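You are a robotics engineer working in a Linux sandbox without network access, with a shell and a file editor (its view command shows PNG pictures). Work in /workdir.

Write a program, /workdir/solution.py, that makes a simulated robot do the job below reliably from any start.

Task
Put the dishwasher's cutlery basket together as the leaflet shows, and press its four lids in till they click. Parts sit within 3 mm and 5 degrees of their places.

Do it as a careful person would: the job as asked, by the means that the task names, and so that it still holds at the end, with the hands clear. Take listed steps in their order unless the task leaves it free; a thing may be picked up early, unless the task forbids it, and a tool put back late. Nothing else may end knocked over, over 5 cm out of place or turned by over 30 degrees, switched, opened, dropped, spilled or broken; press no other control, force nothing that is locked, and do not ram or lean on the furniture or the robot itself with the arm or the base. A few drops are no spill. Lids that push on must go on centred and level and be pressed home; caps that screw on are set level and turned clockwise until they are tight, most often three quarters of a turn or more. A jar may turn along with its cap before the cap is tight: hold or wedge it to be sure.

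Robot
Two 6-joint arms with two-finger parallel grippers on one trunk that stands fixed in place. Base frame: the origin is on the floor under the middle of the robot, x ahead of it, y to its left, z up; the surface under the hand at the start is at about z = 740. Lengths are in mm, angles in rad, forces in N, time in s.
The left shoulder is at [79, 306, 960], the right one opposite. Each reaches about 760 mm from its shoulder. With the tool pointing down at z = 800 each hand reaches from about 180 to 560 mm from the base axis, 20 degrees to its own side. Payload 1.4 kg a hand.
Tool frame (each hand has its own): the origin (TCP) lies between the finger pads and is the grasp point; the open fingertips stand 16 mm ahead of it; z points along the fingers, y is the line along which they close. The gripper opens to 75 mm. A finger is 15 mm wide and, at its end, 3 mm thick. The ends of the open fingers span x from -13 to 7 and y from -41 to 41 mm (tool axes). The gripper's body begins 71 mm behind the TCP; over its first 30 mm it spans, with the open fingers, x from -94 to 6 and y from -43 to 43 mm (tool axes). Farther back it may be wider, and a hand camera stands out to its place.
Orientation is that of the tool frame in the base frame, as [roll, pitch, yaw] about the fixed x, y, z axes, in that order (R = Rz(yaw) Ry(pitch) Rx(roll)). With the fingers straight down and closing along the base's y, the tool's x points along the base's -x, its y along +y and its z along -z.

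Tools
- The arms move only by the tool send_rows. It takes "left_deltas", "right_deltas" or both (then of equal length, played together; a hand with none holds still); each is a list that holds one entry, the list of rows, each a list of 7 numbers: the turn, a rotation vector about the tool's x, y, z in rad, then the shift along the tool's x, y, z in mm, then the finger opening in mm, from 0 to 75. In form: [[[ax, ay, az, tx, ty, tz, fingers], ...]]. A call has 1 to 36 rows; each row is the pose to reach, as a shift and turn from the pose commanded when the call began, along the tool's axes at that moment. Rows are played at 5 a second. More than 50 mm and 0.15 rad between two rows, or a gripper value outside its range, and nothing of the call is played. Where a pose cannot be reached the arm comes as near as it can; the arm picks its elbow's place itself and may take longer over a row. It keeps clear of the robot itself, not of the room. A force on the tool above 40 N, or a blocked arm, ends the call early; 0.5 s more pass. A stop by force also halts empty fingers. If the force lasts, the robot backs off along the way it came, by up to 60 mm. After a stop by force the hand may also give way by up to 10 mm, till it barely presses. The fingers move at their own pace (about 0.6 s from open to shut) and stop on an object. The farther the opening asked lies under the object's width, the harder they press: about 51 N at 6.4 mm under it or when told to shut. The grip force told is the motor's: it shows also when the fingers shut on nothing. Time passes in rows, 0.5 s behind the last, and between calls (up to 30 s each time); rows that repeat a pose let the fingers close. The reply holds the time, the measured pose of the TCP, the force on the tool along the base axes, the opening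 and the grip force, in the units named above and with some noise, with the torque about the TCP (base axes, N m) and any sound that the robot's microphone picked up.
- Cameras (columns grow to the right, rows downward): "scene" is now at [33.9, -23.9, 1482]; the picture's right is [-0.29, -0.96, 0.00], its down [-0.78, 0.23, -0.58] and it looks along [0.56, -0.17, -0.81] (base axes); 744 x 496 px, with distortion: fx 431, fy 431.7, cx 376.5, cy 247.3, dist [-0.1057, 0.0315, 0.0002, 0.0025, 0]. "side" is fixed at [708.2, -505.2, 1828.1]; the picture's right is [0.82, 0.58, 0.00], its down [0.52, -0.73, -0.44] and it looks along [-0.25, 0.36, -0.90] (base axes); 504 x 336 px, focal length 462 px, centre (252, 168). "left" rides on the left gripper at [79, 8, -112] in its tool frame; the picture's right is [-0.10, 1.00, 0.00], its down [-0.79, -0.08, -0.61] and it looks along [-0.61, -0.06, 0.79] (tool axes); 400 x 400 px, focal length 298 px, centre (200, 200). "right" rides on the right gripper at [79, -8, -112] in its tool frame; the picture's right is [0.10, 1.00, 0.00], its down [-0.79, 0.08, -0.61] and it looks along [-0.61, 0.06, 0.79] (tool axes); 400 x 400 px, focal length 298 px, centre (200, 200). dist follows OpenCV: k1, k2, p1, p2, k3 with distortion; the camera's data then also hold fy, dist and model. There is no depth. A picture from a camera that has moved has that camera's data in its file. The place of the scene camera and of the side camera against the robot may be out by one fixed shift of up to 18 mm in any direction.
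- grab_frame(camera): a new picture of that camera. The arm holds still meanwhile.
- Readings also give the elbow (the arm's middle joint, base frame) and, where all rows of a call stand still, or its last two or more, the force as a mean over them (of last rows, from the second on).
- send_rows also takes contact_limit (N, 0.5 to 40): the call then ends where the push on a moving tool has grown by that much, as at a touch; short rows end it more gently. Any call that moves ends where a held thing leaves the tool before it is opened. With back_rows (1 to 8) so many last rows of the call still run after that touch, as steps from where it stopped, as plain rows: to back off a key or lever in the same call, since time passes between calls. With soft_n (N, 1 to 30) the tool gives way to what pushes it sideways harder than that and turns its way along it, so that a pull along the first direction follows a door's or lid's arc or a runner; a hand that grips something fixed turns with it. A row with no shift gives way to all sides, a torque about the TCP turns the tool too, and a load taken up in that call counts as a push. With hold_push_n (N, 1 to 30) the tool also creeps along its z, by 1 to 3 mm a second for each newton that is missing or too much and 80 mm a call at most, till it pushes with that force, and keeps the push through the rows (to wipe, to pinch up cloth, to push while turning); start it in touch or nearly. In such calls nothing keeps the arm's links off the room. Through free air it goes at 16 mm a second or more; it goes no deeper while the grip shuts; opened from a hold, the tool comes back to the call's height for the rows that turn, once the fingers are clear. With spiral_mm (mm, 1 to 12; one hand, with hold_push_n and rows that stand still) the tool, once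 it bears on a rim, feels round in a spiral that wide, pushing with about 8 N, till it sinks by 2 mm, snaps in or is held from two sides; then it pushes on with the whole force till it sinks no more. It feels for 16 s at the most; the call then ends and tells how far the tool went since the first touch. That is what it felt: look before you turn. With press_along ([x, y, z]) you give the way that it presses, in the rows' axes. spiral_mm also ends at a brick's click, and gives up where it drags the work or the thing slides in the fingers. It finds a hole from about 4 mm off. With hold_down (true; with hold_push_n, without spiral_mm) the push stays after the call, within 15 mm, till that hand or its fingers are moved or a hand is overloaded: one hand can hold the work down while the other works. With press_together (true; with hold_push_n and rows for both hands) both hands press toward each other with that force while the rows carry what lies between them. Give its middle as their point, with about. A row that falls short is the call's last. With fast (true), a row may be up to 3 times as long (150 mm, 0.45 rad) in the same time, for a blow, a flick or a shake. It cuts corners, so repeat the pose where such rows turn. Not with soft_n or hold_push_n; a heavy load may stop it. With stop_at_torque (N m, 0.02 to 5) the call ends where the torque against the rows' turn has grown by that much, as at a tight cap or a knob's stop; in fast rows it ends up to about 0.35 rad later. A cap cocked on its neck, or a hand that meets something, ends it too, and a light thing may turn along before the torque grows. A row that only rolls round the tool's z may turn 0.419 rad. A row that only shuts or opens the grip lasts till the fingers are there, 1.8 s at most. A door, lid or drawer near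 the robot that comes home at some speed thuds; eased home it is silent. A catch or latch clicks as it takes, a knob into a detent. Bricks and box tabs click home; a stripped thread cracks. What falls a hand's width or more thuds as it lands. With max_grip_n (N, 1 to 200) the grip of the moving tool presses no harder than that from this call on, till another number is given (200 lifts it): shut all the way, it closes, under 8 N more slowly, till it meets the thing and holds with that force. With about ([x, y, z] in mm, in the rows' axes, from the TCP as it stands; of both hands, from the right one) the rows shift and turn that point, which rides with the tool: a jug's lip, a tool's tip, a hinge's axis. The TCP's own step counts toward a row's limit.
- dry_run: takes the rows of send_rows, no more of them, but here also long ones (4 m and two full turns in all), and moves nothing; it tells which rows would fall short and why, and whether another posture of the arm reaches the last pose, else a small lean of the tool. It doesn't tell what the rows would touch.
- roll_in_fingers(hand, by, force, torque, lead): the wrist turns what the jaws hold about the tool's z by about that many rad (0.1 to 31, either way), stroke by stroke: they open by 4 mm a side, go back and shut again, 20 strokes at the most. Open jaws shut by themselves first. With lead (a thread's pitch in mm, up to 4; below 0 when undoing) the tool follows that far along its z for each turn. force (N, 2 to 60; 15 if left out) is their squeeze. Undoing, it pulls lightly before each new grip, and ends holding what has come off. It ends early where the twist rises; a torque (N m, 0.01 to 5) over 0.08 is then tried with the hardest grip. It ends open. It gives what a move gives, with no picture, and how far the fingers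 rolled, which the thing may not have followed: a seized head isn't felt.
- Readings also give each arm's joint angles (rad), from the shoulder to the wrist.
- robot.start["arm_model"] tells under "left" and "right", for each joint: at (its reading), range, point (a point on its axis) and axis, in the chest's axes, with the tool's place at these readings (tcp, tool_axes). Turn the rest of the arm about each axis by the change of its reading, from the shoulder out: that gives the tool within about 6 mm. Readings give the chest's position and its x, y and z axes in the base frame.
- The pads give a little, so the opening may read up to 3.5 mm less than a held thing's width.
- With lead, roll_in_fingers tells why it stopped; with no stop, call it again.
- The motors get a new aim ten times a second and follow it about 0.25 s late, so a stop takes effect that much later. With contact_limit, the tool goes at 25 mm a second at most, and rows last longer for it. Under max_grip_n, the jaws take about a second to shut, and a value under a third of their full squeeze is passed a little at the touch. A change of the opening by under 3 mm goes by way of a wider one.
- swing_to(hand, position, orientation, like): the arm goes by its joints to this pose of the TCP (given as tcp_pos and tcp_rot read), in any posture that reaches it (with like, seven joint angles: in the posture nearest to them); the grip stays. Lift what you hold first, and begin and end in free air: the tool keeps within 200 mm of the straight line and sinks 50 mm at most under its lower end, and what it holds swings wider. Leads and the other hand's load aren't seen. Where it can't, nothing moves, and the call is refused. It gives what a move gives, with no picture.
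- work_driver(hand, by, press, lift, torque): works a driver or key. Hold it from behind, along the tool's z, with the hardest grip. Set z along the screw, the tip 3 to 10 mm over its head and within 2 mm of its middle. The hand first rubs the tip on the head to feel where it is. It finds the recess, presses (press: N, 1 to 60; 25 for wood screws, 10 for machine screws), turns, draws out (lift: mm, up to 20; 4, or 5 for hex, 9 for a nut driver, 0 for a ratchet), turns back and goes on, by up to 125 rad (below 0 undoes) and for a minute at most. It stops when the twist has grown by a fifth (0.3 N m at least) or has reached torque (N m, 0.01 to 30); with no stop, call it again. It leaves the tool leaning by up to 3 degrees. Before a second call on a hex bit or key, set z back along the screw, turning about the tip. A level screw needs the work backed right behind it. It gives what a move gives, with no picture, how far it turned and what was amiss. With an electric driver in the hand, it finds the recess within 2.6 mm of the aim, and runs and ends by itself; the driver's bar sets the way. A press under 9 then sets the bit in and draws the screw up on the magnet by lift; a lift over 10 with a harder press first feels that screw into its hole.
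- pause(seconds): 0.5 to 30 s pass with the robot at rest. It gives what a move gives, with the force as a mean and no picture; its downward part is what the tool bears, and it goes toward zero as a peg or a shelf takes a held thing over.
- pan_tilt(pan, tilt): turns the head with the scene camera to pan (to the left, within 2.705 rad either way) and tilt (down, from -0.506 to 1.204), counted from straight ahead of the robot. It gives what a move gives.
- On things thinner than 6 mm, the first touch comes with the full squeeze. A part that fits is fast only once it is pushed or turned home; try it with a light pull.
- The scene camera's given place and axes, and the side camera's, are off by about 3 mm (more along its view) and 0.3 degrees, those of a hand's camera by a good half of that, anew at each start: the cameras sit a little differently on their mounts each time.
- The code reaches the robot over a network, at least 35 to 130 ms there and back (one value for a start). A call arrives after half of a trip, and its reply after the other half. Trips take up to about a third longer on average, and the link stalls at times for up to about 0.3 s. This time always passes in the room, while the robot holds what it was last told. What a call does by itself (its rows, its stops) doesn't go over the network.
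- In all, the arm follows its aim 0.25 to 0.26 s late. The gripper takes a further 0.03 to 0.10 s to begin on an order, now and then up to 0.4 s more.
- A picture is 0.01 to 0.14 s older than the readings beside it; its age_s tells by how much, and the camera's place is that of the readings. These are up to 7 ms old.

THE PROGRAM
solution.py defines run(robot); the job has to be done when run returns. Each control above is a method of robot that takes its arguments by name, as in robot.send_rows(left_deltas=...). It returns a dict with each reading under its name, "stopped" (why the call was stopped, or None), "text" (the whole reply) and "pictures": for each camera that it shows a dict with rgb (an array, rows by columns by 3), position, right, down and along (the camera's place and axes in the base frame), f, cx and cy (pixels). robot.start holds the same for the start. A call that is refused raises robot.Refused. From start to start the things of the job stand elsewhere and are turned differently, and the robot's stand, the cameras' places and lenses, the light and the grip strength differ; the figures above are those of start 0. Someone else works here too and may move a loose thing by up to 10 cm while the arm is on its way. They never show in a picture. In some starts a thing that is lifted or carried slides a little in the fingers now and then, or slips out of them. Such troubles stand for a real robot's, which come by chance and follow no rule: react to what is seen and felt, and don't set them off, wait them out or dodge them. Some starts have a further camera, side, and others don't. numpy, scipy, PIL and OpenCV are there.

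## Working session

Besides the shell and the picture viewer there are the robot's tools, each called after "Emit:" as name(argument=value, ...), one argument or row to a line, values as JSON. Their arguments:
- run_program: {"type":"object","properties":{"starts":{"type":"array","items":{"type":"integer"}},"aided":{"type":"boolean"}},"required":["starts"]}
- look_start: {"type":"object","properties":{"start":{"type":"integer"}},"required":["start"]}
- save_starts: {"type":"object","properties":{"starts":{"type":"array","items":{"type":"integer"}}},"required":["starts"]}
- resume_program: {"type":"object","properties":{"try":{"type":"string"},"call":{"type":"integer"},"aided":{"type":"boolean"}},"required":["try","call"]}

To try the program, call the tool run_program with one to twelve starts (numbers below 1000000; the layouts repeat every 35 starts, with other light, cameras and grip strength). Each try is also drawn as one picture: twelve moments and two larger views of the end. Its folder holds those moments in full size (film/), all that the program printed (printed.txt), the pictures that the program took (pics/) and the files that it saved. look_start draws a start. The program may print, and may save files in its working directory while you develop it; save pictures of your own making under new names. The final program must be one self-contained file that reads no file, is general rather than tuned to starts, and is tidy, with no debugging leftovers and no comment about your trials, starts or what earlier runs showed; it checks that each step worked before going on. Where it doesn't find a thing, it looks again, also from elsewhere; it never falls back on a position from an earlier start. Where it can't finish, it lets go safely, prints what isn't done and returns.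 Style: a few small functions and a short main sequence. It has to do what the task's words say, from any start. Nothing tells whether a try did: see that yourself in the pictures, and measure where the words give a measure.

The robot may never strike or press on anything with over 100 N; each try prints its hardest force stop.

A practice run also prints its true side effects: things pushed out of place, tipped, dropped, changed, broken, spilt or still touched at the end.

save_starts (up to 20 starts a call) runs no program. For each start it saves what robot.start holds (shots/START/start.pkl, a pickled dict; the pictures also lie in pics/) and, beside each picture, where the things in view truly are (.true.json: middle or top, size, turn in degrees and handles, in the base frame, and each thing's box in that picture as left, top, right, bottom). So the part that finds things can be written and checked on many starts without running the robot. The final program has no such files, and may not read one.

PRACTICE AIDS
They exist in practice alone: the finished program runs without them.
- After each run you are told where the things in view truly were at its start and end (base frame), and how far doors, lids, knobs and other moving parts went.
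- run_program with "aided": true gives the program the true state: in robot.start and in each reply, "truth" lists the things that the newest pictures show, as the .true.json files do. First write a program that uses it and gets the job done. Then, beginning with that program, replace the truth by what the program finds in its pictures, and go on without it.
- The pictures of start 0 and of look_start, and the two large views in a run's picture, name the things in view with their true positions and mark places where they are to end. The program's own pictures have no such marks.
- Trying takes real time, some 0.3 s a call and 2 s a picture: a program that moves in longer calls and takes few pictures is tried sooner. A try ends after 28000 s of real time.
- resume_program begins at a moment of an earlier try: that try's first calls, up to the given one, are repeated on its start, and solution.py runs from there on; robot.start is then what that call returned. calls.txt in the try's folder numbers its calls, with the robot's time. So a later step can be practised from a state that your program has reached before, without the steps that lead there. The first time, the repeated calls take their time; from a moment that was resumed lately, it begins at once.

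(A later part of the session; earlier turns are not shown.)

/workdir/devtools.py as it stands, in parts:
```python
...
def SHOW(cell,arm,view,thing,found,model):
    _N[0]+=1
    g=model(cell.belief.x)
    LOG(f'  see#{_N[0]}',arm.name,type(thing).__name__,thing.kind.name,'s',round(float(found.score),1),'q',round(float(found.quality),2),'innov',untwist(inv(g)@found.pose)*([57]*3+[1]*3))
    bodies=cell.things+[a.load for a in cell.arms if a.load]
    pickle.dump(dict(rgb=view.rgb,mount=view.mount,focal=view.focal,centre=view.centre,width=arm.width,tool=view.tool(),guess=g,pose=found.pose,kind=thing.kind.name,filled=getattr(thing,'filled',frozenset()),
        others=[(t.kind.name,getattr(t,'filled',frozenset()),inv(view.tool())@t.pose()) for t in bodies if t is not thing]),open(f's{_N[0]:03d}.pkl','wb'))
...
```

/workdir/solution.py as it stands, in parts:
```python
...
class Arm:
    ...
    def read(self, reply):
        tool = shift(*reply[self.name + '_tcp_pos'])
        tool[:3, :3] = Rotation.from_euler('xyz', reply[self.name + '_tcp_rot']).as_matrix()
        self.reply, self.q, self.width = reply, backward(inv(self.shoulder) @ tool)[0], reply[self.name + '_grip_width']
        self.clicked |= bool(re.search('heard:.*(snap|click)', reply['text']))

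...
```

Emit:
run_program(
  starts=[1108,1109,1110,1111,1112,1113,1114,1115,1116,1117,1118,1119],
)

```text
start 1108: the program ran to its end; ended at 544 s after 311 calls; force stops 0; side effects: none; picture: runs/048_start1108/film.png
truly, at the start (base frame, mm): dishwasher cutlery basket middle [533.0, -107.0, 787.0], turned 177.0 degrees; basket divider middle [545.0, 137.0, 787.0], turned -3.0 degrees; basket divider middle [542.0, 97.0, 787.0], turned -3.0 degrees; basket divider middle [540.0, 57.0, 787.0], turned -3.0 degrees; basket handle middle [503.0, -284.0, 813.0], turned -3.0 degrees; slotted basket lid middle [402.0, 89.0, 751.0], turned 152.0 degrees; slotted basket lid middle [344.0, -25.0, 751.0], turned -146.0 degrees; slotted basket lid middle [335.0, -152.0, 751.0], turned 82.0 degrees; slotted basket lid middle [316.0, -318.0, 751.0], turned 75.0 degrees; gear cover middle [328.0, 451.0, 752.0], turned -90.0 degrees; toothed window arm middle [324.0, 280.0, 746.0], turned -88.0 degrees; bronze foot bearing middle [425.0, 406.0, 746.0], turned -90.0 degrees; thumb nut middle [425.0, 466.0, 747.0], turned -90.0 degrees; toothed window arm middle [408.0, 280.0, 746.0], turned -93.0 degrees; handle stand middle [503.0, -284.0, 751.0], turned -3.0 degrees; gear top plate middle [328.0, 651.0, 748.0], turned -92.0 degrees
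truly, at the end (base frame, mm): dishwasher cutlery basket middle [419.0, -112.0, 787.0], turned -148.0 degrees; basket divider middle [377.0, -138.0, 785.0], turned -58.0 degrees; basket divider middle [419.0, -112.0, 785.0], turned -58.0 degrees; basket divider middle [461.0, -86.0, 785.0], turned -58.0 degrees; basket handle middle [419.0, -112.0, 811.0], turned 32.0 degrees; slotted basket lid middle [361.0, -116.0, 838.0], turned 31.0 degrees; slotted basket lid middle [449.0, -62.0, 838.0], turned -148.0 degrees; slotted basket lid middle [477.0, -108.0, 838.0], turned -148.0 degrees; slotted basket lid middle [389.0, -162.0, 838.0], turned 32.0 degrees; gear cover middle [328.0, 451.0, 752.0], turned -90.0 degrees; toothed window arm middle [324.0, 280.0, 746.0], turned -88.0 degrees; bronze foot bearing middle [425.0, 406.0, 746.0], turned -90.0 degrees; thumb nut middle [425.0, 466.0, 747.0], turned -90.0 degrees; toothed window arm middle [408.0, 280.0, 746.0], turned -93.0 degrees; handle stand middle [503.0, -285.0, 751.0], turned -3.0 degrees; gear top plate middle [328.0, 651.0, 748.0], turned -92.0 degrees
the basket is put together

start 1109: the program ran to its end; ended at 617 s after 368 calls; force stops 0; side effects: none; picture: runs/048_start1109/film.png
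truly, at the start (base frame, mm): dishwasher cutlery basket middle [615.0, -19.0, 787.0], turned 20.0 degrees; basket divider middle [553.0, 218.0, 787.0], turned 0.0 degrees; basket divider middle [553.0, 178.0, 787.0], turned 0.0 degrees; basket divider middle [553.0, 138.0, 787.0], turned 0.0 degrees; basket handle middle [545.0, -178.0, 813.0], turned 14.0 degrees; slotted basket lid middle [435.0, 283.0, 751.0], turned -60.0 degrees; slotted basket lid middle [421.0, 127.0, 751.0], turned -171.0 degrees; slotted basket lid middle [437.0, -26.0, 751.0], turned -90.0 degrees; slotted basket lid middle [399.0, -173.0, 751.0], turned -105.0 degrees; toothed window arm middle [424.0, 430.0, 746.0], turned -88.0 degrees; gear cover middle [428.0, 601.0, 752.0], turned -90.0 degrees; toothed window arm middle [508.0, 430.0, 746.0], turned -93.0 degrees; bronze foot bearing middle [525.0, 556.0, 746.0], turned -90.0 degrees; handle stand middle [545.0, -178.0, 751.0], turned 14.0 degrees; thumb nut middle [525.0, 616.0, 747.0], turned -90.0 degrees; spacer ring middle [600.0, 411.0, 744.0], turned -90.0 degrees
truly, at the end (base frame, mm): dishwasher cutlery basket middle [456.0, -18.0, 787.0], turned 74.0 degrees; basket divider middle [469.0, 29.0, 785.0], turned -17.0 degrees; basket divider middle [456.0, -18.0, 785.0], turned -16.0 degrees; basket divider middle [442.0, -65.0, 785.0], turned -16.0 degrees; basket handle middle [456.0, -19.0, 811.0], turned 74.0 degrees; slotted basket lid middle [496.0, 23.0, 838.0], turned -106.0 degrees; slotted basket lid middle [467.0, -75.0, 838.0], turned -106.0 degrees; slotted basket lid middle [416.0, -60.0, 838.0], turned -107.0 degrees; slotted basket lid middle [445.0, 39.0, 838.0], turned -106.0 degrees; toothed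 window arm middle [424.0, 430.0, 746.0], turned -88.0 degrees; gear cover middle [428.0, 601.0, 752.0], turned -90.0 degrees; toothed window arm middle [508.0, 430.0, 746.0], turned -93.0 degrees; thumb nut middle [525.0, 616.0, 747.0], turned -90.0 degrees; bamboo linen tray middle [600.0, -405.0, 762.0], turned -90.0 degrees; spacer ring middle [600.0, 411.0, 744.0], turned -90.0 degrees; spacer ring middle [600.0, 353.0, 744.0], turned -90.0 degrees
the basket is put together

start 1110: the program ran to its end; ended at 516 s after 311 calls; force stops 0; side effects: none; picture: runs/048_start1110/film.png
truly, at the start (base frame, mm): dishwasher cutlery basket middle [472.0, -120.0, 787.0], turned -144.0 degrees; basket divider middle [551.0, 128.0, 787.0], turned -11.0 degrees; basket divider middle [543.0, 89.0, 787.0], turned -11.0 degrees; basket divider middle [536.0, 50.0, 787.0], turned -11.0 degrees; basket handle middle [610.0, -320.0, 813.0], turned 0.0 degrees; slotted basket lid middle [327.0, 108.0, 751.0], turned -104.0 degrees; slotted basket lid middle [270.0, -36.0, 751.0], turned -105.0 degrees; slotted basket lid middle [295.0, -157.0, 751.0], turned 50.0 degrees; slotted basket lid middle [274.0, -292.0, 751.0], turned -174.0 degrees; gear cover middle [278.0, 451.0, 752.0], turned -90.0 degrees; bronze foot bearing middle [375.0, 406.0, 746.0], turned -90.0 degrees; thumb nut middle [375.0, 466.0, 747.0], turned -90.0 degrees; toothed window arm middle [274.0, 280.0, 746.0], turned -88.0 degrees; toothed window arm middle [358.0, 280.0, 746.0], turned -93.0 degrees; spacer ring middle [450.0, 261.0, 744.0], turned -90.0 degrees; spacer ring middle [450.0, 203.0, 744.0], turned -90.0 degrees
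truly, at the end (base frame, mm): dishwasher cutlery basket middle [463.0, -117.0, 787.0], turned -133.0 degrees; basket divider middle [463.0, -117.0, 785.0], turned -43.0 degrees; basket divider middle [497.0, -81.0, 785.0], turned -43.0 degrees; basket divider middle [430.0, -154.0, 785.0], turned -43.0 degrees; basket handle middle [464.0, -117.0, 811.0], turned 47.0 degrees; slotted basket lid middle [518.0, -98.0, 838.0], turned 47.0 degrees; slotted basket lid middle [448.0, -173.0, 838.0], turned 48.0 degrees; slotted basket lid middle [409.0, -137.0, 838.0], turned 47.0 degrees; slotted basket lid middle [478.0, -61.0, 838.0], turned -133.0 degrees; gear cover middle [278.0, 451.0, 752.0], turned -90.0 degrees; bronze foot bearing middle [375.0, 406.0, 746.0], turned -90.0 degrees; thumb nut middle [375.0, 466.0, 747.0], turned -90.0 degrees; toothed window arm middle [274.0, 280.0, 746.0], turned -88.0 degrees; toothed window arm middle [358.0, 280.0, 746.0], turned -93.0 degrees; bamboo linen tray middle [450.0, -555.0, 762.0], turned -90.0 degrees; spacer ring middle [450.0, 261.0, 744.0], turned -90.0 degrees
the basket is put together

start 1111: the program ran to its end; ended at 525 s after 312 calls; force stops 0; side effects: none; picture: runs/048_start1111/film.png
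truly, at the start (base frame, mm): dishwasher cutlery basket middle [485.0, -10.0, 787.0], turned -90.0 degrees; basket divider middle [488.0, 259.0, 787.0], turned 3.0 degrees; basket divider middle [490.0, 219.0, 787.0], turned 3.0 degrees; basket divider middle [493.0, 179.0, 787.0], turned 3.0 degrees; basket handle middle [464.0, -181.0, 813.0], turned 2.0 degrees; slotted basket lid middle [299.0, 267.0, 751.0], turned 141.0 degrees; slotted basket lid middle [343.0, 94.0, 751.0], turned -147.0 degrees; slotted basket lid middle [310.0, -20.0, 751.0], turned 16.0 degrees; slotted basket lid middle [286.0, -177.0, 751.0], turned 34.0 degrees; toothed window arm middle [273.0, 430.0, 746.0], turned -88.0 degrees; handle stand middle [464.0, -181.0, 751.0], turned 2.0 degrees; toothed window arm middle [357.0, 430.0, 746.0], turned -93.0 degrees; gear cover middle [278.0, 601.0, 752.0], turned -90.0 degrees; bronze foot bearing middle [375.0, 556.0, 746.0], turned -90.0 degrees; spacer ring middle [450.0, 411.0, 744.0], turned -90.0 degrees; thumb nut middle [375.0, 616.0, 747.0], turned -90.0 degrees
truly, at the end (base frame, mm): dishwasher cutlery basket middle [477.0, -8.0, 787.0], turned -88.0 degrees; basket divider middle [476.0, 41.0, 785.0], turned 2.0 degrees; basket divider middle [478.0, -8.0, 785.0], turned 2.0 degrees; basket divider middle [479.0, -57.0, 785.0], turned 2.0 degrees; basket handle middle [478.0, -8.0, 811.0], turned 92.0 degrees; slotted basket lid middle [503.0, 45.0, 838.0], turned 92.0 degrees; slotted basket lid middle [449.0, 43.0, 838.0], turned -88.0 degrees; slotted basket lid middle [506.0, -58.0, 838.0], turned -88.0 degrees; slotted basket lid middle [452.0, -60.0, 838.0], turned -88.0 degrees; toothed window arm middle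 [273.0, 430.0, 746.0], turned -88.0 degrees; toothed window arm middle [357.0, 430.0, 746.0], turned -93.0 degrees; bamboo linen tray middle [450.0, -405.0, 762.0], turned -90.0 degrees; spacer ring middle [450.0, 411.0, 744.0], turned -90.0 degrees; spacer ring middle [450.0, 353.0, 744.0], turned -90.0 degrees; gear cover middle [278.0, 601.0, 752.0], turned -90.0 degrees; bronze foot bearing middle [375.0, 556.0, 746.0], turned -90.0 degrees
the basket is put together

start 1112: the program ran to its end; ended at 595 s after 326 calls; force stops 0; side effects: none; picture: runs/048_start1112/film.png
truly, at the start (base frame, mm): dishwasher cutlery basket middle [508.0, -135.0, 787.0], turned 11.0 degrees; basket divider middle [570.0, 196.0, 787.0], turned -2.0 degrees; basket divider middle [568.0, 156.0, 787.0], turned -2.0 degrees; basket divider middle [567.0, 116.0, 787.0], turned -2.0 degrees; basket handle middle [519.0, -296.0, 813.0], turned -15.0 degrees; slotted basket lid middle [341.0, 2.0, 751.0], turned 170.0 degrees; slotted basket lid middle [471.0, 21.0, 751.0], turned -151.0 degrees; slotted basket lid middle [330.0, -93.0, 751.0], turned -171.0 degrees; slotted basket lid middle [335.0, -287.0, 751.0], turned -155.0 degrees; gear cover middle [328.0, 501.0, 752.0], turned -90.0 degrees; toothed window arm middle [324.0, 330.0, 746.0], turned -88.0 degrees; toothed window arm middle [408.0, 330.0, 746.0], turned -93.0 degrees; bronze foot bearing middle [425.0, 456.0, 746.0], turned -90.0 degrees; thumb nut middle [425.0, 516.0, 747.0], turned -90.0 degrees; handle stand middle [519.0, -296.0, 751.0], turned -15.0 degrees; spacer ring middle [500.0, 311.0, 744.0], turned -90.0 degrees
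truly, at the end (base frame, mm): dishwasher cutlery basket middle [414.0, -103.0, 787.0], turned 15.0 degrees; basket divider middle [366.0, -116.0, 785.0], turned -76.0 degrees; basket divider middle [413.0, -103.0, 785.0], turned -75.0 degrees; basket divider middle [461.0, -91.0, 785.0], turned -75.0 degrees; basket handle middle [414.0, -104.0, 811.0], turned 15.0 degrees; slotted basket lid middle [370.0, -142.0, 838.0], turned 15.0 degrees; slotted basket lid middle [457.0, -64.0, 838.0], turned -165.0 degrees; slotted basket lid middle [357.0, -91.0, 838.0], turned -165.0 degrees; slotted basket lid middle [470.0, -116.0, 838.0], turned 15.0 degrees; toothed window arm middle [324.0, 330.0, 746.0], turned -88.0 degrees; gear cover middle [328.0, 501.0, 752.0], turned -90.0 degrees; toothed window arm middle [408.0, 330.0, 746.0], turned -93.0 degrees; bronze foot bearing middle [425.0, 456.0, 746.0], turned -90.0 degrees; thumb nut middle [425.0, 516.0, 747.0], turned -90.0 degrees; bamboo linen tray middle [500.0, -505.0, 762.0], turned -90.0 degrees; handle stand middle [518.0, -297.0, 751.0], turned -15.0 degrees
the basket is put together

start 1113: the program ran to its end; ended at 606 s after 348 calls; force stops 0; side effects: none; picture: runs/048_start1113/film.png
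truly, at the start (base frame, mm): dishwasher cutlery basket middle [512.0, 26.0, 787.0], turned -172.0 degrees; basket divider middle [515.0, 344.0, 787.0], turned 3.0 degrees; basket divider middle [517.0, 304.0, 787.0], turned 3.0 degrees; basket divider middle [519.0, 264.0, 787.0], turned 3.0 degrees; basket handle middle [491.0, -136.0, 813.0], turned -15.0 degrees; slotted basket lid middle [359.0, 333.0, 751.0], turned -149.0 degrees; slotted basket lid middle [384.0, 225.0, 751.0], turned -156.0 degrees; slotted basket lid middle [322.0, 90.0, 751.0], turned 75.0 degrees; slotted basket lid middle [317.0, -148.0, 751.0], turned 172.0 degrees; divider stand middle [517.0, 304.0, 751.0], turned 3.0 degrees; spacer ring middle [500.0, 403.0, 744.0], turned -90.0 degrees; handle stand middle [491.0, -136.0, 751.0], turned -15.0 degrees; toothed window arm middle [324.0, 480.0, 746.0], turned -88.0 degrees; toothed window arm middle [408.0, 480.0, 746.0], turned -93.0 degrees; track shoe middle [560.0, 403.0, 746.0], turned -90.0 degrees; spacer ring middle [500.0, 461.0, 744.0], turned -90.0 degrees
truly, at the end (base frame, mm): dishwasher cutlery basket middle [451.0, 25.0, 787.0], turned 179.0 degrees; basket divider middle [403.0, 26.0, 785.0], turned -91.0 degrees; basket divider middle [452.0, 25.0, 785.0], turned -91.0 degrees; basket divider middle [500.0, 25.0, 785.0], turned -91.0 degrees; basket handle middle [452.0, 25.0, 811.0], turned -1.0 degrees; slotted basket lid middle [400.0, 53.0, 838.0], turned 179.0 degrees; slotted basket lid middle [399.0, -1.0, 838.0], turned 180.0 degrees; slotted basket lid middle [503.0, 51.0, 838.0], turned 179.0 degrees; slotted basket lid middle [502.0, -2.0, 838.0], turned 179.0 degrees; toothed window arm middle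 [324.0, 480.0, 746.0], turned -88.0 degrees; toothed window arm middle [408.0, 480.0, 746.0], turned -93.0 degrees; spacer ring middle [500.0, 403.0, 744.0], turned -90.0 degrees; spacer ring middle [500.0, 461.0, 744.0], turned -90.0 degrees; gear cover middle [328.0, 651.0, 752.0], turned -90.0 degrees; bamboo linen tray middle [500.0, -355.0, 762.0], turned -90.0 degrees; bronze foot bearing middle [425.0, 606.0, 746.0], turned -90.0 degrees
trouble: the lid is not where it was
the basket is put together

start 1114: the program ran to its end; ended at 543 s after 313 calls; force stops 0; side effects: none; picture: runs/048_start1114/film.png
truly, at the start (base frame, mm): dishwasher cutlery basket middle [556.0, 90.0, 787.0], turned -103.0 degrees; basket divider middle [545.0, 346.0, 787.0], turned 9.0 degrees; basket divider middle [552.0, 307.0, 787.0], turned 9.0 degrees; basket divider middle [558.0, 267.0, 787.0], turned 9.0 degrees; basket handle middle [599.0, -125.0, 813.0], turned -4.0 degrees; slotted basket lid middle [346.0, 295.0, 751.0], turned 63.0 degrees; slotted basket lid middle [366.0, 135.0, 751.0], turned -82.0 degrees; slotted basket lid middle [337.0, -7.0, 751.0], turned 69.0 degrees; slotted basket lid middle [421.0, -7.0, 751.0], turned 91.0 degrees; toothed window arm middle [324.0, 480.0, 746.0], turned -88.0 degrees; gear cover middle [328.0, 651.0, 752.0], turned -90.0 degrees; toothed window arm middle [408.0, 480.0, 746.0], turned -93.0 degrees; bronze foot bearing middle [425.0, 606.0, 746.0], turned -90.0 degrees; thumb nut middle [425.0, 666.0, 747.0], turned -90.0 degrees; spacer ring middle [500.0, 461.0, 744.0], turned -90.0 degrees; spacer ring middle [500.0, 403.0, 744.0], turned -90.0 degrees
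truly, at the end (base frame, mm): dishwasher cutlery basket middle [490.0, 76.0, 787.0], turned -105.0 degrees; basket divider middle [503.0, 123.0, 785.0], turned -15.0 degrees; basket divider middle [491.0, 76.0, 785.0], turned -15.0 degrees; basket divider middle [478.0, 28.0, 785.0], turned -15.0 degrees; basket handle middle [491.0, 75.0, 811.0], turned 75.0 degrees; slotted basket lid middle [530.0, 118.0, 838.0], turned 75.0 degrees; slotted basket lid middle [478.0, 132.0, 838.0], turned -105.0 degrees; slotted basket lid middle [503.0, 19.0, 838.0], turned 75.0 degrees; slotted basket lid middle [451.0, 33.0, 838.0], turned -105.0 degrees; toothed window arm middle [324.0, 480.0, 746.0], turned -88.0 degrees; toothed window arm middle [408.0, 480.0, 746.0], turned -93.0 degrees; spacer ring middle [500.0, 403.0, 744.0], turned -90.0 degrees; bamboo linen tray middle [500.0, -355.0, 762.0], turned -90.0 degrees; spacer ring middle [500.0, 461.0, 744.0], turned -90.0 degrees; gear cover middle [328.0, 651.0, 752.0], turned -90.0 degrees; bronze foot bearing middle [425.0, 606.0, 746.0], turned -90.0 degrees
the basket is put together

start 1115: the program ran to its end; ended at 662 s after 369 calls; force stops 0; side effects: none; picture: runs/048_start1115/film.png
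truly, at the start (base frame, mm): dishwasher cutlery basket middle [519.0, -68.0, 787.0], turned -86.0 degrees; basket divider middle [476.0, 176.0, 787.0], turned -17.0 degrees; basket divider middle [465.0, 137.0, 787.0], turned -17.0 degrees; basket divider middle [453.0, 99.0, 787.0], turned -17.0 degrees; basket handle middle [497.0, -283.0, 813.0], turned 28.0 degrees; slotted basket lid middle [342.0, 106.0, 751.0], turned 58.0 degrees; slotted basket lid middle [371.0, -13.0, 751.0], turned -168.0 degrees; slotted basket lid middle [387.0, -154.0, 751.0], turned -75.0 degrees; slotted basket lid middle [284.0, -125.0, 751.0], turned -103.0 degrees; gear cover middle [328.0, 501.0, 752.0], turned -90.0 degrees; toothed window arm middle [324.0, 330.0, 746.0], turned -88.0 degrees; bronze foot bearing middle [425.0, 456.0, 746.0], turned -90.0 degrees; toothed window arm middle [408.0, 330.0, 746.0], turned -93.0 degrees; thumb nut middle [425.0, 516.0, 747.0], turned -90.0 degrees; handle stand middle [497.0, -283.0, 751.0], turned 28.0 degrees; spacer ring middle [500.0, 311.0, 744.0], turned -90.0 degrees
truly, at the end (base frame, mm): dishwasher cutlery basket middle [451.0, -89.0, 787.0], turned -120.0 degrees; basket divider middle [427.0, -132.0, 785.0], turned -30.0 degrees; basket divider middle [475.0, -47.0, 785.0], turned -30.0 degrees; basket divider middle [451.0, -89.0, 785.0], turned -29.0 degrees; basket handle middle [451.0, -89.0, 811.0], turned 61.0 degrees; slotted basket lid middle [500.0, -57.0, 838.0], turned 60.0 degrees; slotted basket lid middle [453.0, -31.0, 838.0], turned -120.0 degrees; slotted basket lid middle [449.0, -147.0, 838.0], turned 61.0 degrees; slotted basket lid middle [402.0, -121.0, 838.0], turned -120.0 degrees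; toothed window arm middle [324.0, 330.0, 746.0], turned -88.0 degrees; gear cover middle [328.0, 501.0, 752.0], turned -90.0 degrees; toothed window arm middle [408.0, 330.0, 746.0], turned -93.0 degrees; bronze foot bearing middle [425.0, 456.0, 746.0], turned -90.0 degrees; thumb nut middle [425.0, 516.0, 747.0], turned -90.0 degrees; spacer ring middle [500.0, 311.0, 744.0], turned -90.0 degrees; bamboo linen tray middle [500.0, -505.0, 762.0], turned -90.0 degrees
trouble: the basket is not where it was
the basket is put together

start 1116: the program ran to its end; ended at 589 s after 330 calls; force stops 0; side effects: none; picture: runs/048_start1116/film.png
truly, at the start (base frame, mm): dishwasher cutlery basket middle [522.0, 8.0, 787.0], turned -80.0 degrees; basket divider middle [527.0, 252.0, 787.0], turned -29.0 degrees; basket divider middle [507.0, 217.0, 787.0], turned -29.0 degrees; basket divider middle [488.0, 182.0, 787.0], turned -29.0 degrees; basket handle middle [464.0, -163.0, 813.0], turned 13.0 degrees; slotted basket lid middle [338.0, 243.0, 751.0], turned 157.0 degrees; slotted basket lid middle [274.0, 137.0, 751.0], turned 136.0 degrees; slotted basket lid middle [335.0, 6.0, 751.0], turned 64.0 degrees; slotted basket lid middle [289.0, -180.0, 751.0], turned -5.0 degrees; toothed window arm middle [273.0, 430.0, 746.0], turned -88.0 degrees; handle stand middle [464.0, -163.0, 751.0], turned 13.0 degrees; toothed window arm middle [357.0, 430.0, 746.0], turned -93.0 degrees; gear cover middle [278.0, 601.0, 752.0], turned -90.0 degrees; bronze foot bearing middle [375.0, 556.0, 746.0], turned -90.0 degrees; thumb nut middle [375.0, 616.0, 747.0], turned -90.0 degrees; spacer ring middle [450.0, 411.0, 744.0], turned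 -90.0 degrees
truly, at the end (base frame, mm): dishwasher cutlery basket middle [485.0, 9.0, 787.0], turned -92.0 degrees; basket divider middle [487.0, 58.0, 785.0], turned -2.0 degrees; basket divider middle [485.0, 9.0, 785.0], turned -2.0 degrees; basket divider middle [484.0, -41.0, 785.0], turned -2.0 degrees; basket handle middle [485.0, 8.0, 811.0], turned 88.0 degrees; slotted basket lid middle [460.0, 61.0, 838.0], turned 89.0 degrees; slotted basket lid middle [513.0, 59.0, 838.0], turned -91.0 degrees; slotted basket lid middle [510.0, -44.0, 838.0], turned -92.0 degrees; slotted basket lid middle [457.0, -42.0, 838.0], turned -91.0 degrees; toothed window arm middle [273.0, 430.0, 746.0], turned -88.0 degrees; toothed window arm middle [357.0, 430.0, 746.0], turned -93.0 degrees; gear cover middle [278.0, 601.0, 752.0], turned -90.0 degrees; spacer ring middle [450.0, 411.0, 744.0], turned -90.0 degrees; bronze foot bearing middle [375.0, 556.0, 746.0], turned -90.0 degrees; bamboo linen tray middle [450.0, -405.0, 762.0], turned -90.0 degrees; spacer ring middle [450.0, 353.0, 744.0], turned -90.0 degrees
trouble: the lid is not where it was
the basket is put together

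start 1117: the program ran to its end; ended at 557 s after 320 calls; force stops 0; side effects: none; picture: runs/048_start1117/film.png
truly, at the start (base frame, mm): dishwasher cutlery basket middle [438.0, -80.0, 787.0], turned -96.0 degrees; basket divider middle [497.0, 169.0, 787.0], turned 7.0 degrees; basket divider middle [502.0, 129.0, 787.0], turned 7.0 degrees; basket divider middle [507.0, 90.0, 787.0], turned 7.0 degrees; basket handle middle [546.0, -291.0, 813.0], turned 9.0 degrees; slotted basket lid middle [350.0, 169.0, 751.0], turned 92.0 degrees; slotted basket lid middle [296.0, -46.0, 751.0], turned 112.0 degrees; slotted basket lid middle [283.0, -149.0, 751.0], turned 1.0 degrees; slotted basket lid middle [274.0, -272.0, 751.0], turned -169.0 degrees; gear cover middle [278.0, 501.0, 752.0], turned -90.0 degrees; toothed window arm middle [274.0, 330.0, 746.0], turned -88.0 degrees; bronze foot bearing middle [375.0, 456.0, 746.0], turned -90.0 degrees; toothed window arm middle [358.0, 330.0, 746.0], turned -93.0 degrees; thumb nut middle [375.0, 516.0, 747.0], turned -90.0 degrees; spacer ring middle [450.0, 311.0, 744.0], turned -90.0 degrees; spacer ring middle [450.0, 253.0, 744.0], turned -90.0 degrees
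truly, at the end (base frame, mm): dishwasher cutlery basket middle [426.0, -76.0, 787.0], turned -96.0 degrees; basket divider middle [431.0, -28.0, 785.0], turned -6.0 degrees; basket divider middle [427.0, -77.0, 785.0], turned -6.0 degrees; basket divider middle [422.0, -125.0, 785.0], turned -5.0 degrees; basket handle middle [427.0, -77.0, 811.0], turned 84.0 degrees; slotted basket lid middle [405.0, -23.0, 838.0], turned 84.0 degrees; slotted basket lid middle [395.0, -125.0, 838.0], turned 84.0 degrees; slotted basket lid middle [448.0, -130.0, 838.0], turned -95.0 degrees; slotted basket lid middle [458.0, -28.0, 838.0], turned 84.0 degrees; toothed window arm middle [274.0, 330.0, 746.0], turned -88.0 degrees; gear cover middle [278.0, 501.0, 752.0], turned -90.0 degrees; toothed window arm middle [358.0, 330.0, 746.0], turned -93.0 degrees; bronze foot bearing middle [375.0, 456.0, 746.0], turned -90.0 degrees; thumb nut middle [375.0, 516.0, 747.0], turned -90.0 degrees; spacer ring middle [450.0, 311.0, 744.0], turned -90.0 degrees; spacer ring middle [450.0, 253.0, 744.0], turned -90.0 degrees
trouble: the lid is not where it was
the basket is put together

start 1118: the program ran to its end; ended at 613 s after 352 calls; force stops 0; side effects: none; picture: runs/048_start1118/film.png
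truly, at the start (base frame, mm): dishwasher cutlery basket middle [445.0, -48.0, 787.0], turned 62.0 degrees; basket divider middle [331.0, 235.0, 787.0], turned -17.0 degrees; basket divider middle [320.0, 197.0, 787.0], turned -17.0 degrees; basket divider middle [308.0, 158.0, 787.0], turned -17.0 degrees; basket handle middle [395.0, -230.0, 813.0], turned -9.0 degrees; slotted basket lid middle [205.0, 223.0, 751.0], turned 71.0 degrees; slotted basket lid middle [238.0, 33.0, 751.0], turned 162.0 degrees; slotted basket lid middle [233.0, -95.0, 751.0], turned 38.0 degrees; slotted basket lid middle [231.0, -214.0, 751.0], turned 36.0 degrees; handle stand middle [395.0, -230.0, 751.0], turned -9.0 degrees; divider stand middle [320.0, 197.0, 751.0], turned -17.0 degrees; spacer ring middle [400.0, 303.0, 744.0], turned -90.0 degrees; bamboo linen tray middle [400.0, -455.0, 762.0], turned -90.0 degrees; track shoe middle [460.0, 303.0, 746.0], turned -90.0 degrees; spacer ring middle [400.0, 361.0, 744.0], turned -90.0 degrees; toothed window arm middle [307.0, 380.0, 746.0], turned -93.0 degrees
truly, at the end (base frame, mm): dishwasher cutlery basket middle [438.0, -43.0, 787.0], turned 63.0 degrees; basket divider middle [460.0, 0.0, 785.0], turned -27.0 degrees; basket divider middle [438.0, -43.0, 785.0], turned -27.0 degrees; basket divider middle [416.0, -88.0, 785.0], turned -27.0 degrees; basket handle middle [438.0, -44.0, 811.0], turned 63.0 degrees; slotted basket lid middle [437.0, 15.0, 838.0], turned -117.0 degrees; slotted basket lid middle [485.0, -10.0, 838.0], turned -117.0 degrees; slotted basket lid middle [391.0, -77.0, 838.0], turned -117.0 degrees; slotted basket lid middle [439.0, -102.0, 838.0], turned 63.0 degrees; toothed window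 arm middle [223.0, 380.0, 746.0], turned -88.0 degrees; toothed window arm middle [307.0, 380.0, 746.0], turned -93.0 degrees; bronze foot bearing middle [325.0, 506.0, 746.0], turned -90.0 degrees; gear cover middle [228.0, 551.0, 752.0], turned -90.0 degrees; spacer ring middle [400.0, 361.0, 744.0], turned -90.0 degrees; bamboo linen tray middle [400.0, -455.0, 762.0], turned -90.0 degrees; spacer ring middle [400.0, 303.0, 744.0], turned -90.0 degrees
the basket is put together

start 1119: the program ran to its end; ended at 597 s after 349 calls; force stops 0; side effects: none; picture: runs/048_start1119/film.png
truly, at the start (base frame, mm): dishwasher cutlery basket middle [480.0, -113.0, 787.0], turned -116.0 degrees; basket divider middle [448.0, 131.0, 787.0], turned -3.0 degrees; basket divider middle [446.0, 91.0, 787.0], turned -3.0 degrees; basket divider middle [444.0, 52.0, 787.0], turned -3.0 degrees; basket handle middle [499.0, -333.0, 813.0], turned -19.0 degrees; slotted basket lid middle [578.0, 133.0, 751.0], turned 99.0 degrees; slotted basket lid middle [343.0, 61.0, 751.0], turned 89.0 degrees; slotted basket lid middle [289.0, -167.0, 751.0], turned -73.0 degrees; slotted basket lid middle [308.0, -313.0, 751.0], turned 153.0 degrees; gear cover middle [278.0, 451.0, 752.0], turned -90.0 degrees; bronze foot bearing middle [375.0, 406.0, 746.0], turned -90.0 degrees; thumb nut middle [375.0, 466.0, 747.0], turned -90.0 degrees; toothed window arm middle [274.0, 280.0, 746.0], turned -88.0 degrees; toothed window arm middle [358.0, 280.0, 746.0], turned -93.0 degrees; spacer ring middle [450.0, 261.0, 744.0], turned -90.0 degrees; handle stand middle [499.0, -333.0, 751.0], turned -19.0 degrees
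truly, at the end (base frame, mm): dishwasher cutlery basket middle [444.0, -136.0, 787.0], turned -134.0 degrees; basket divider middle [478.0, -101.0, 785.0], turned -44.0 degrees; basket divider middle [444.0, -136.0, 785.0], turned -44.0 degrees; basket divider middle [410.0, -172.0, 785.0], turned -44.0 degrees; basket handle middle [444.0, -136.0, 811.0], turned 46.0 degrees; slotted basket lid middle [460.0, -81.0, 838.0], turned 46.0 degrees; slotted basket lid middle [499.0, -118.0, 838.0], turned 46.0 degrees; slotted basket lid middle [389.0, -155.0, 838.0], turned -135.0 degrees; slotted basket lid middle [428.0, -192.0, 838.0], turned 46.0 degrees; gear cover middle [278.0, 451.0, 752.0], turned -90.0 degrees; toothed window arm middle [274.0, 280.0, 746.0], turned -88.0 degrees; bronze foot bearing middle [375.0, 406.0, 746.0], turned -90.0 degrees; thumb nut middle [375.0, 466.0, 747.0], turned -90.0 degrees; toothed window arm middle [358.0, 280.0, 746.0], turned -93.0 degrees; spacer ring middle [450.0, 261.0, 744.0], turned -90.0 degrees; bamboo linen tray middle [450.0, -555.0, 762.0], turned -90.0 degrees
trouble: the lid is not where it was
trouble: the lid is not where it was
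the basket is put together
```

```bash
cd /workdir; cmp solution.py runs/048_start1119/solution.py && cmp solution.py runs/047_start1096/solution.py && echo "same file as tested in 047 and 048"; grep -c "open(\|LOG\|SHOW\|truth\|DBG" solution.py
python3 - <<'EOF'
import re
src=open('/workdir/chk047.py').read()
D='''1108 419 -112 787 -148;377 -138 785 -58;419 -112 785 -58;461 -86 785 -58;419 -112 811 32;361 -116 838 31;449 -62 838 -148;477 -108 838 -148;389 -162 838 32
1109 456 -18 787 74;469 29 785 -17;456 -18 785 -16;442 -65 785 -16;456 -19 811 74;496 23 838 -106;467 -75 838 -106;416 -60 838 -107;445 39 838 -106
1110 463 -117 787 -133;463 -117 785 -43;497 -81 785 -43;430 -154 785 -43;464 -117 811 47;518 -98 838 47;448 -173 838 48;409 -137 838 47;478 -61 838 -133
1111 477 -8 787 -88;476 41 785 2;478 -8 785 2;479 -57 785 2;478 -8 811 92;503 45 838 92;449 43 838 -88;506 -58 838 -88;452 -60 838 -88
1112 414 -103 787 15;366 -116 785 -76;413 -103 785 -75;461 -91 785 -75;414 -104 811 15;370 -142 838 15;457 -64 838 -165;357 -91 838 -165;470 -116 838 15
1113 451 25 787 179;403 26 785 -91;452 25 785 -91;500 25 785 -91;452 25 811 -1;400 53 838 179;399 -1 838 180;503 51 838 179;502 -2 838 179
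1114 490 76 787 -105;503 123 785 -15;491 76 785 -15;478 28 785 -15;491 75 811 75;530 118 838 75;478 132 838 -105;503 19 838 75;451 33 838 -105
1115 451 -89 787 -120;427 -132 785 -30;475 -47 785 -30;451 -89 785 -29;451 -89 811 61;500 -57 838 60;453 -31 838 -120;449 -147 838 61;402 -121 838 -120
1116 485 9 787 -92;487 58 785 -2;485 9 785 -2;484 -41 785 -2;485 8 811 88;460 61 838 89;513 59 838 -91;510 -44 838 -92;457 -42 838 -91
1117 426 -76 787 -96;431 -28 785 -6;427 -77 785 -6;422 -125 785 -5;427 -77 811 84;405 -23 838 84;395 -125 838 84;448 -130 838 -95;458 -28 838 84
1118 438 -43 787 63;460 0 785 -27;438 -43 785 -27;416 -88 785 -27;438 -44 811 63;437 15 838 -117;485 -10 838 -117;391 -77 838 -117;439 -102 838 63
1119 444 -136 787 -134;478 -101 785 -44;444 -136 785 -44;410 -172 785 -44;444 -136 811 46;460 -81 838 46;499 -118 838 46;389 -155 838 -135;428 -192 838 46'''
exec(re.sub(r"D='''.*?'''","",src,flags=re.S))
EOF
grep -l trouble runs/04[78]_start*/printed.txt | wc -l; cat runs/04[78]_start*/printed.txt | sort | uniq -c
```

```text
same file as tested in 047 and 048
0
1108 seats filled 8 worst mm 1.0 worst deg 1.0
1109 seats filled 8 worst mm 1.4 worst deg 1.0
1110 seats filled 8 worst mm 1.4 worst deg 1.0
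1111 seats filled 8 worst mm 1.4 worst deg 0.0
1112 seats filled 8 worst mm 1.4 worst deg 1.0
1113 seats filled 8 worst mm 1.4 worst deg 1.0
1114 seats filled 8 worst mm 1.7 worst deg 0.0
1115 seats filled 8 worst mm 1.0 worst deg 1.0
1116 seats filled 8 worst mm 1.4 worst deg 1.0
1117 seats filled 8 worst mm 1.7 worst deg 1.0
1118 seats filled 8 worst mm 1.4 worst deg 0.0
1119 seats filled 8 worst mm 1.0 worst deg 1.0
9
     24 the basket is put together
      2 trouble: the basket is not where it was
      8 trouble: the lid is not where it was
```

View /workdir/runs/048_start1119/film.png

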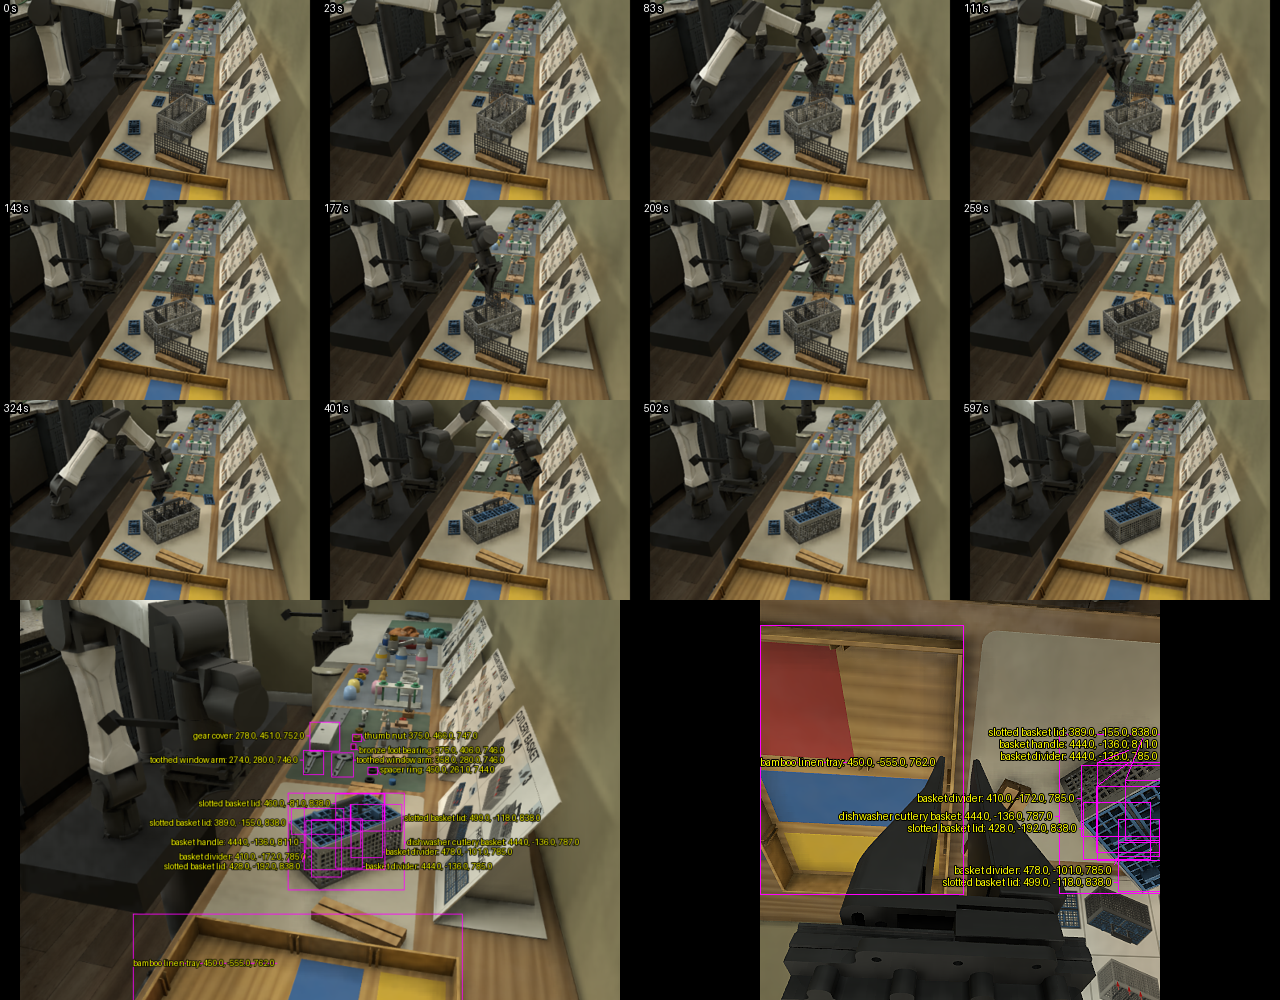

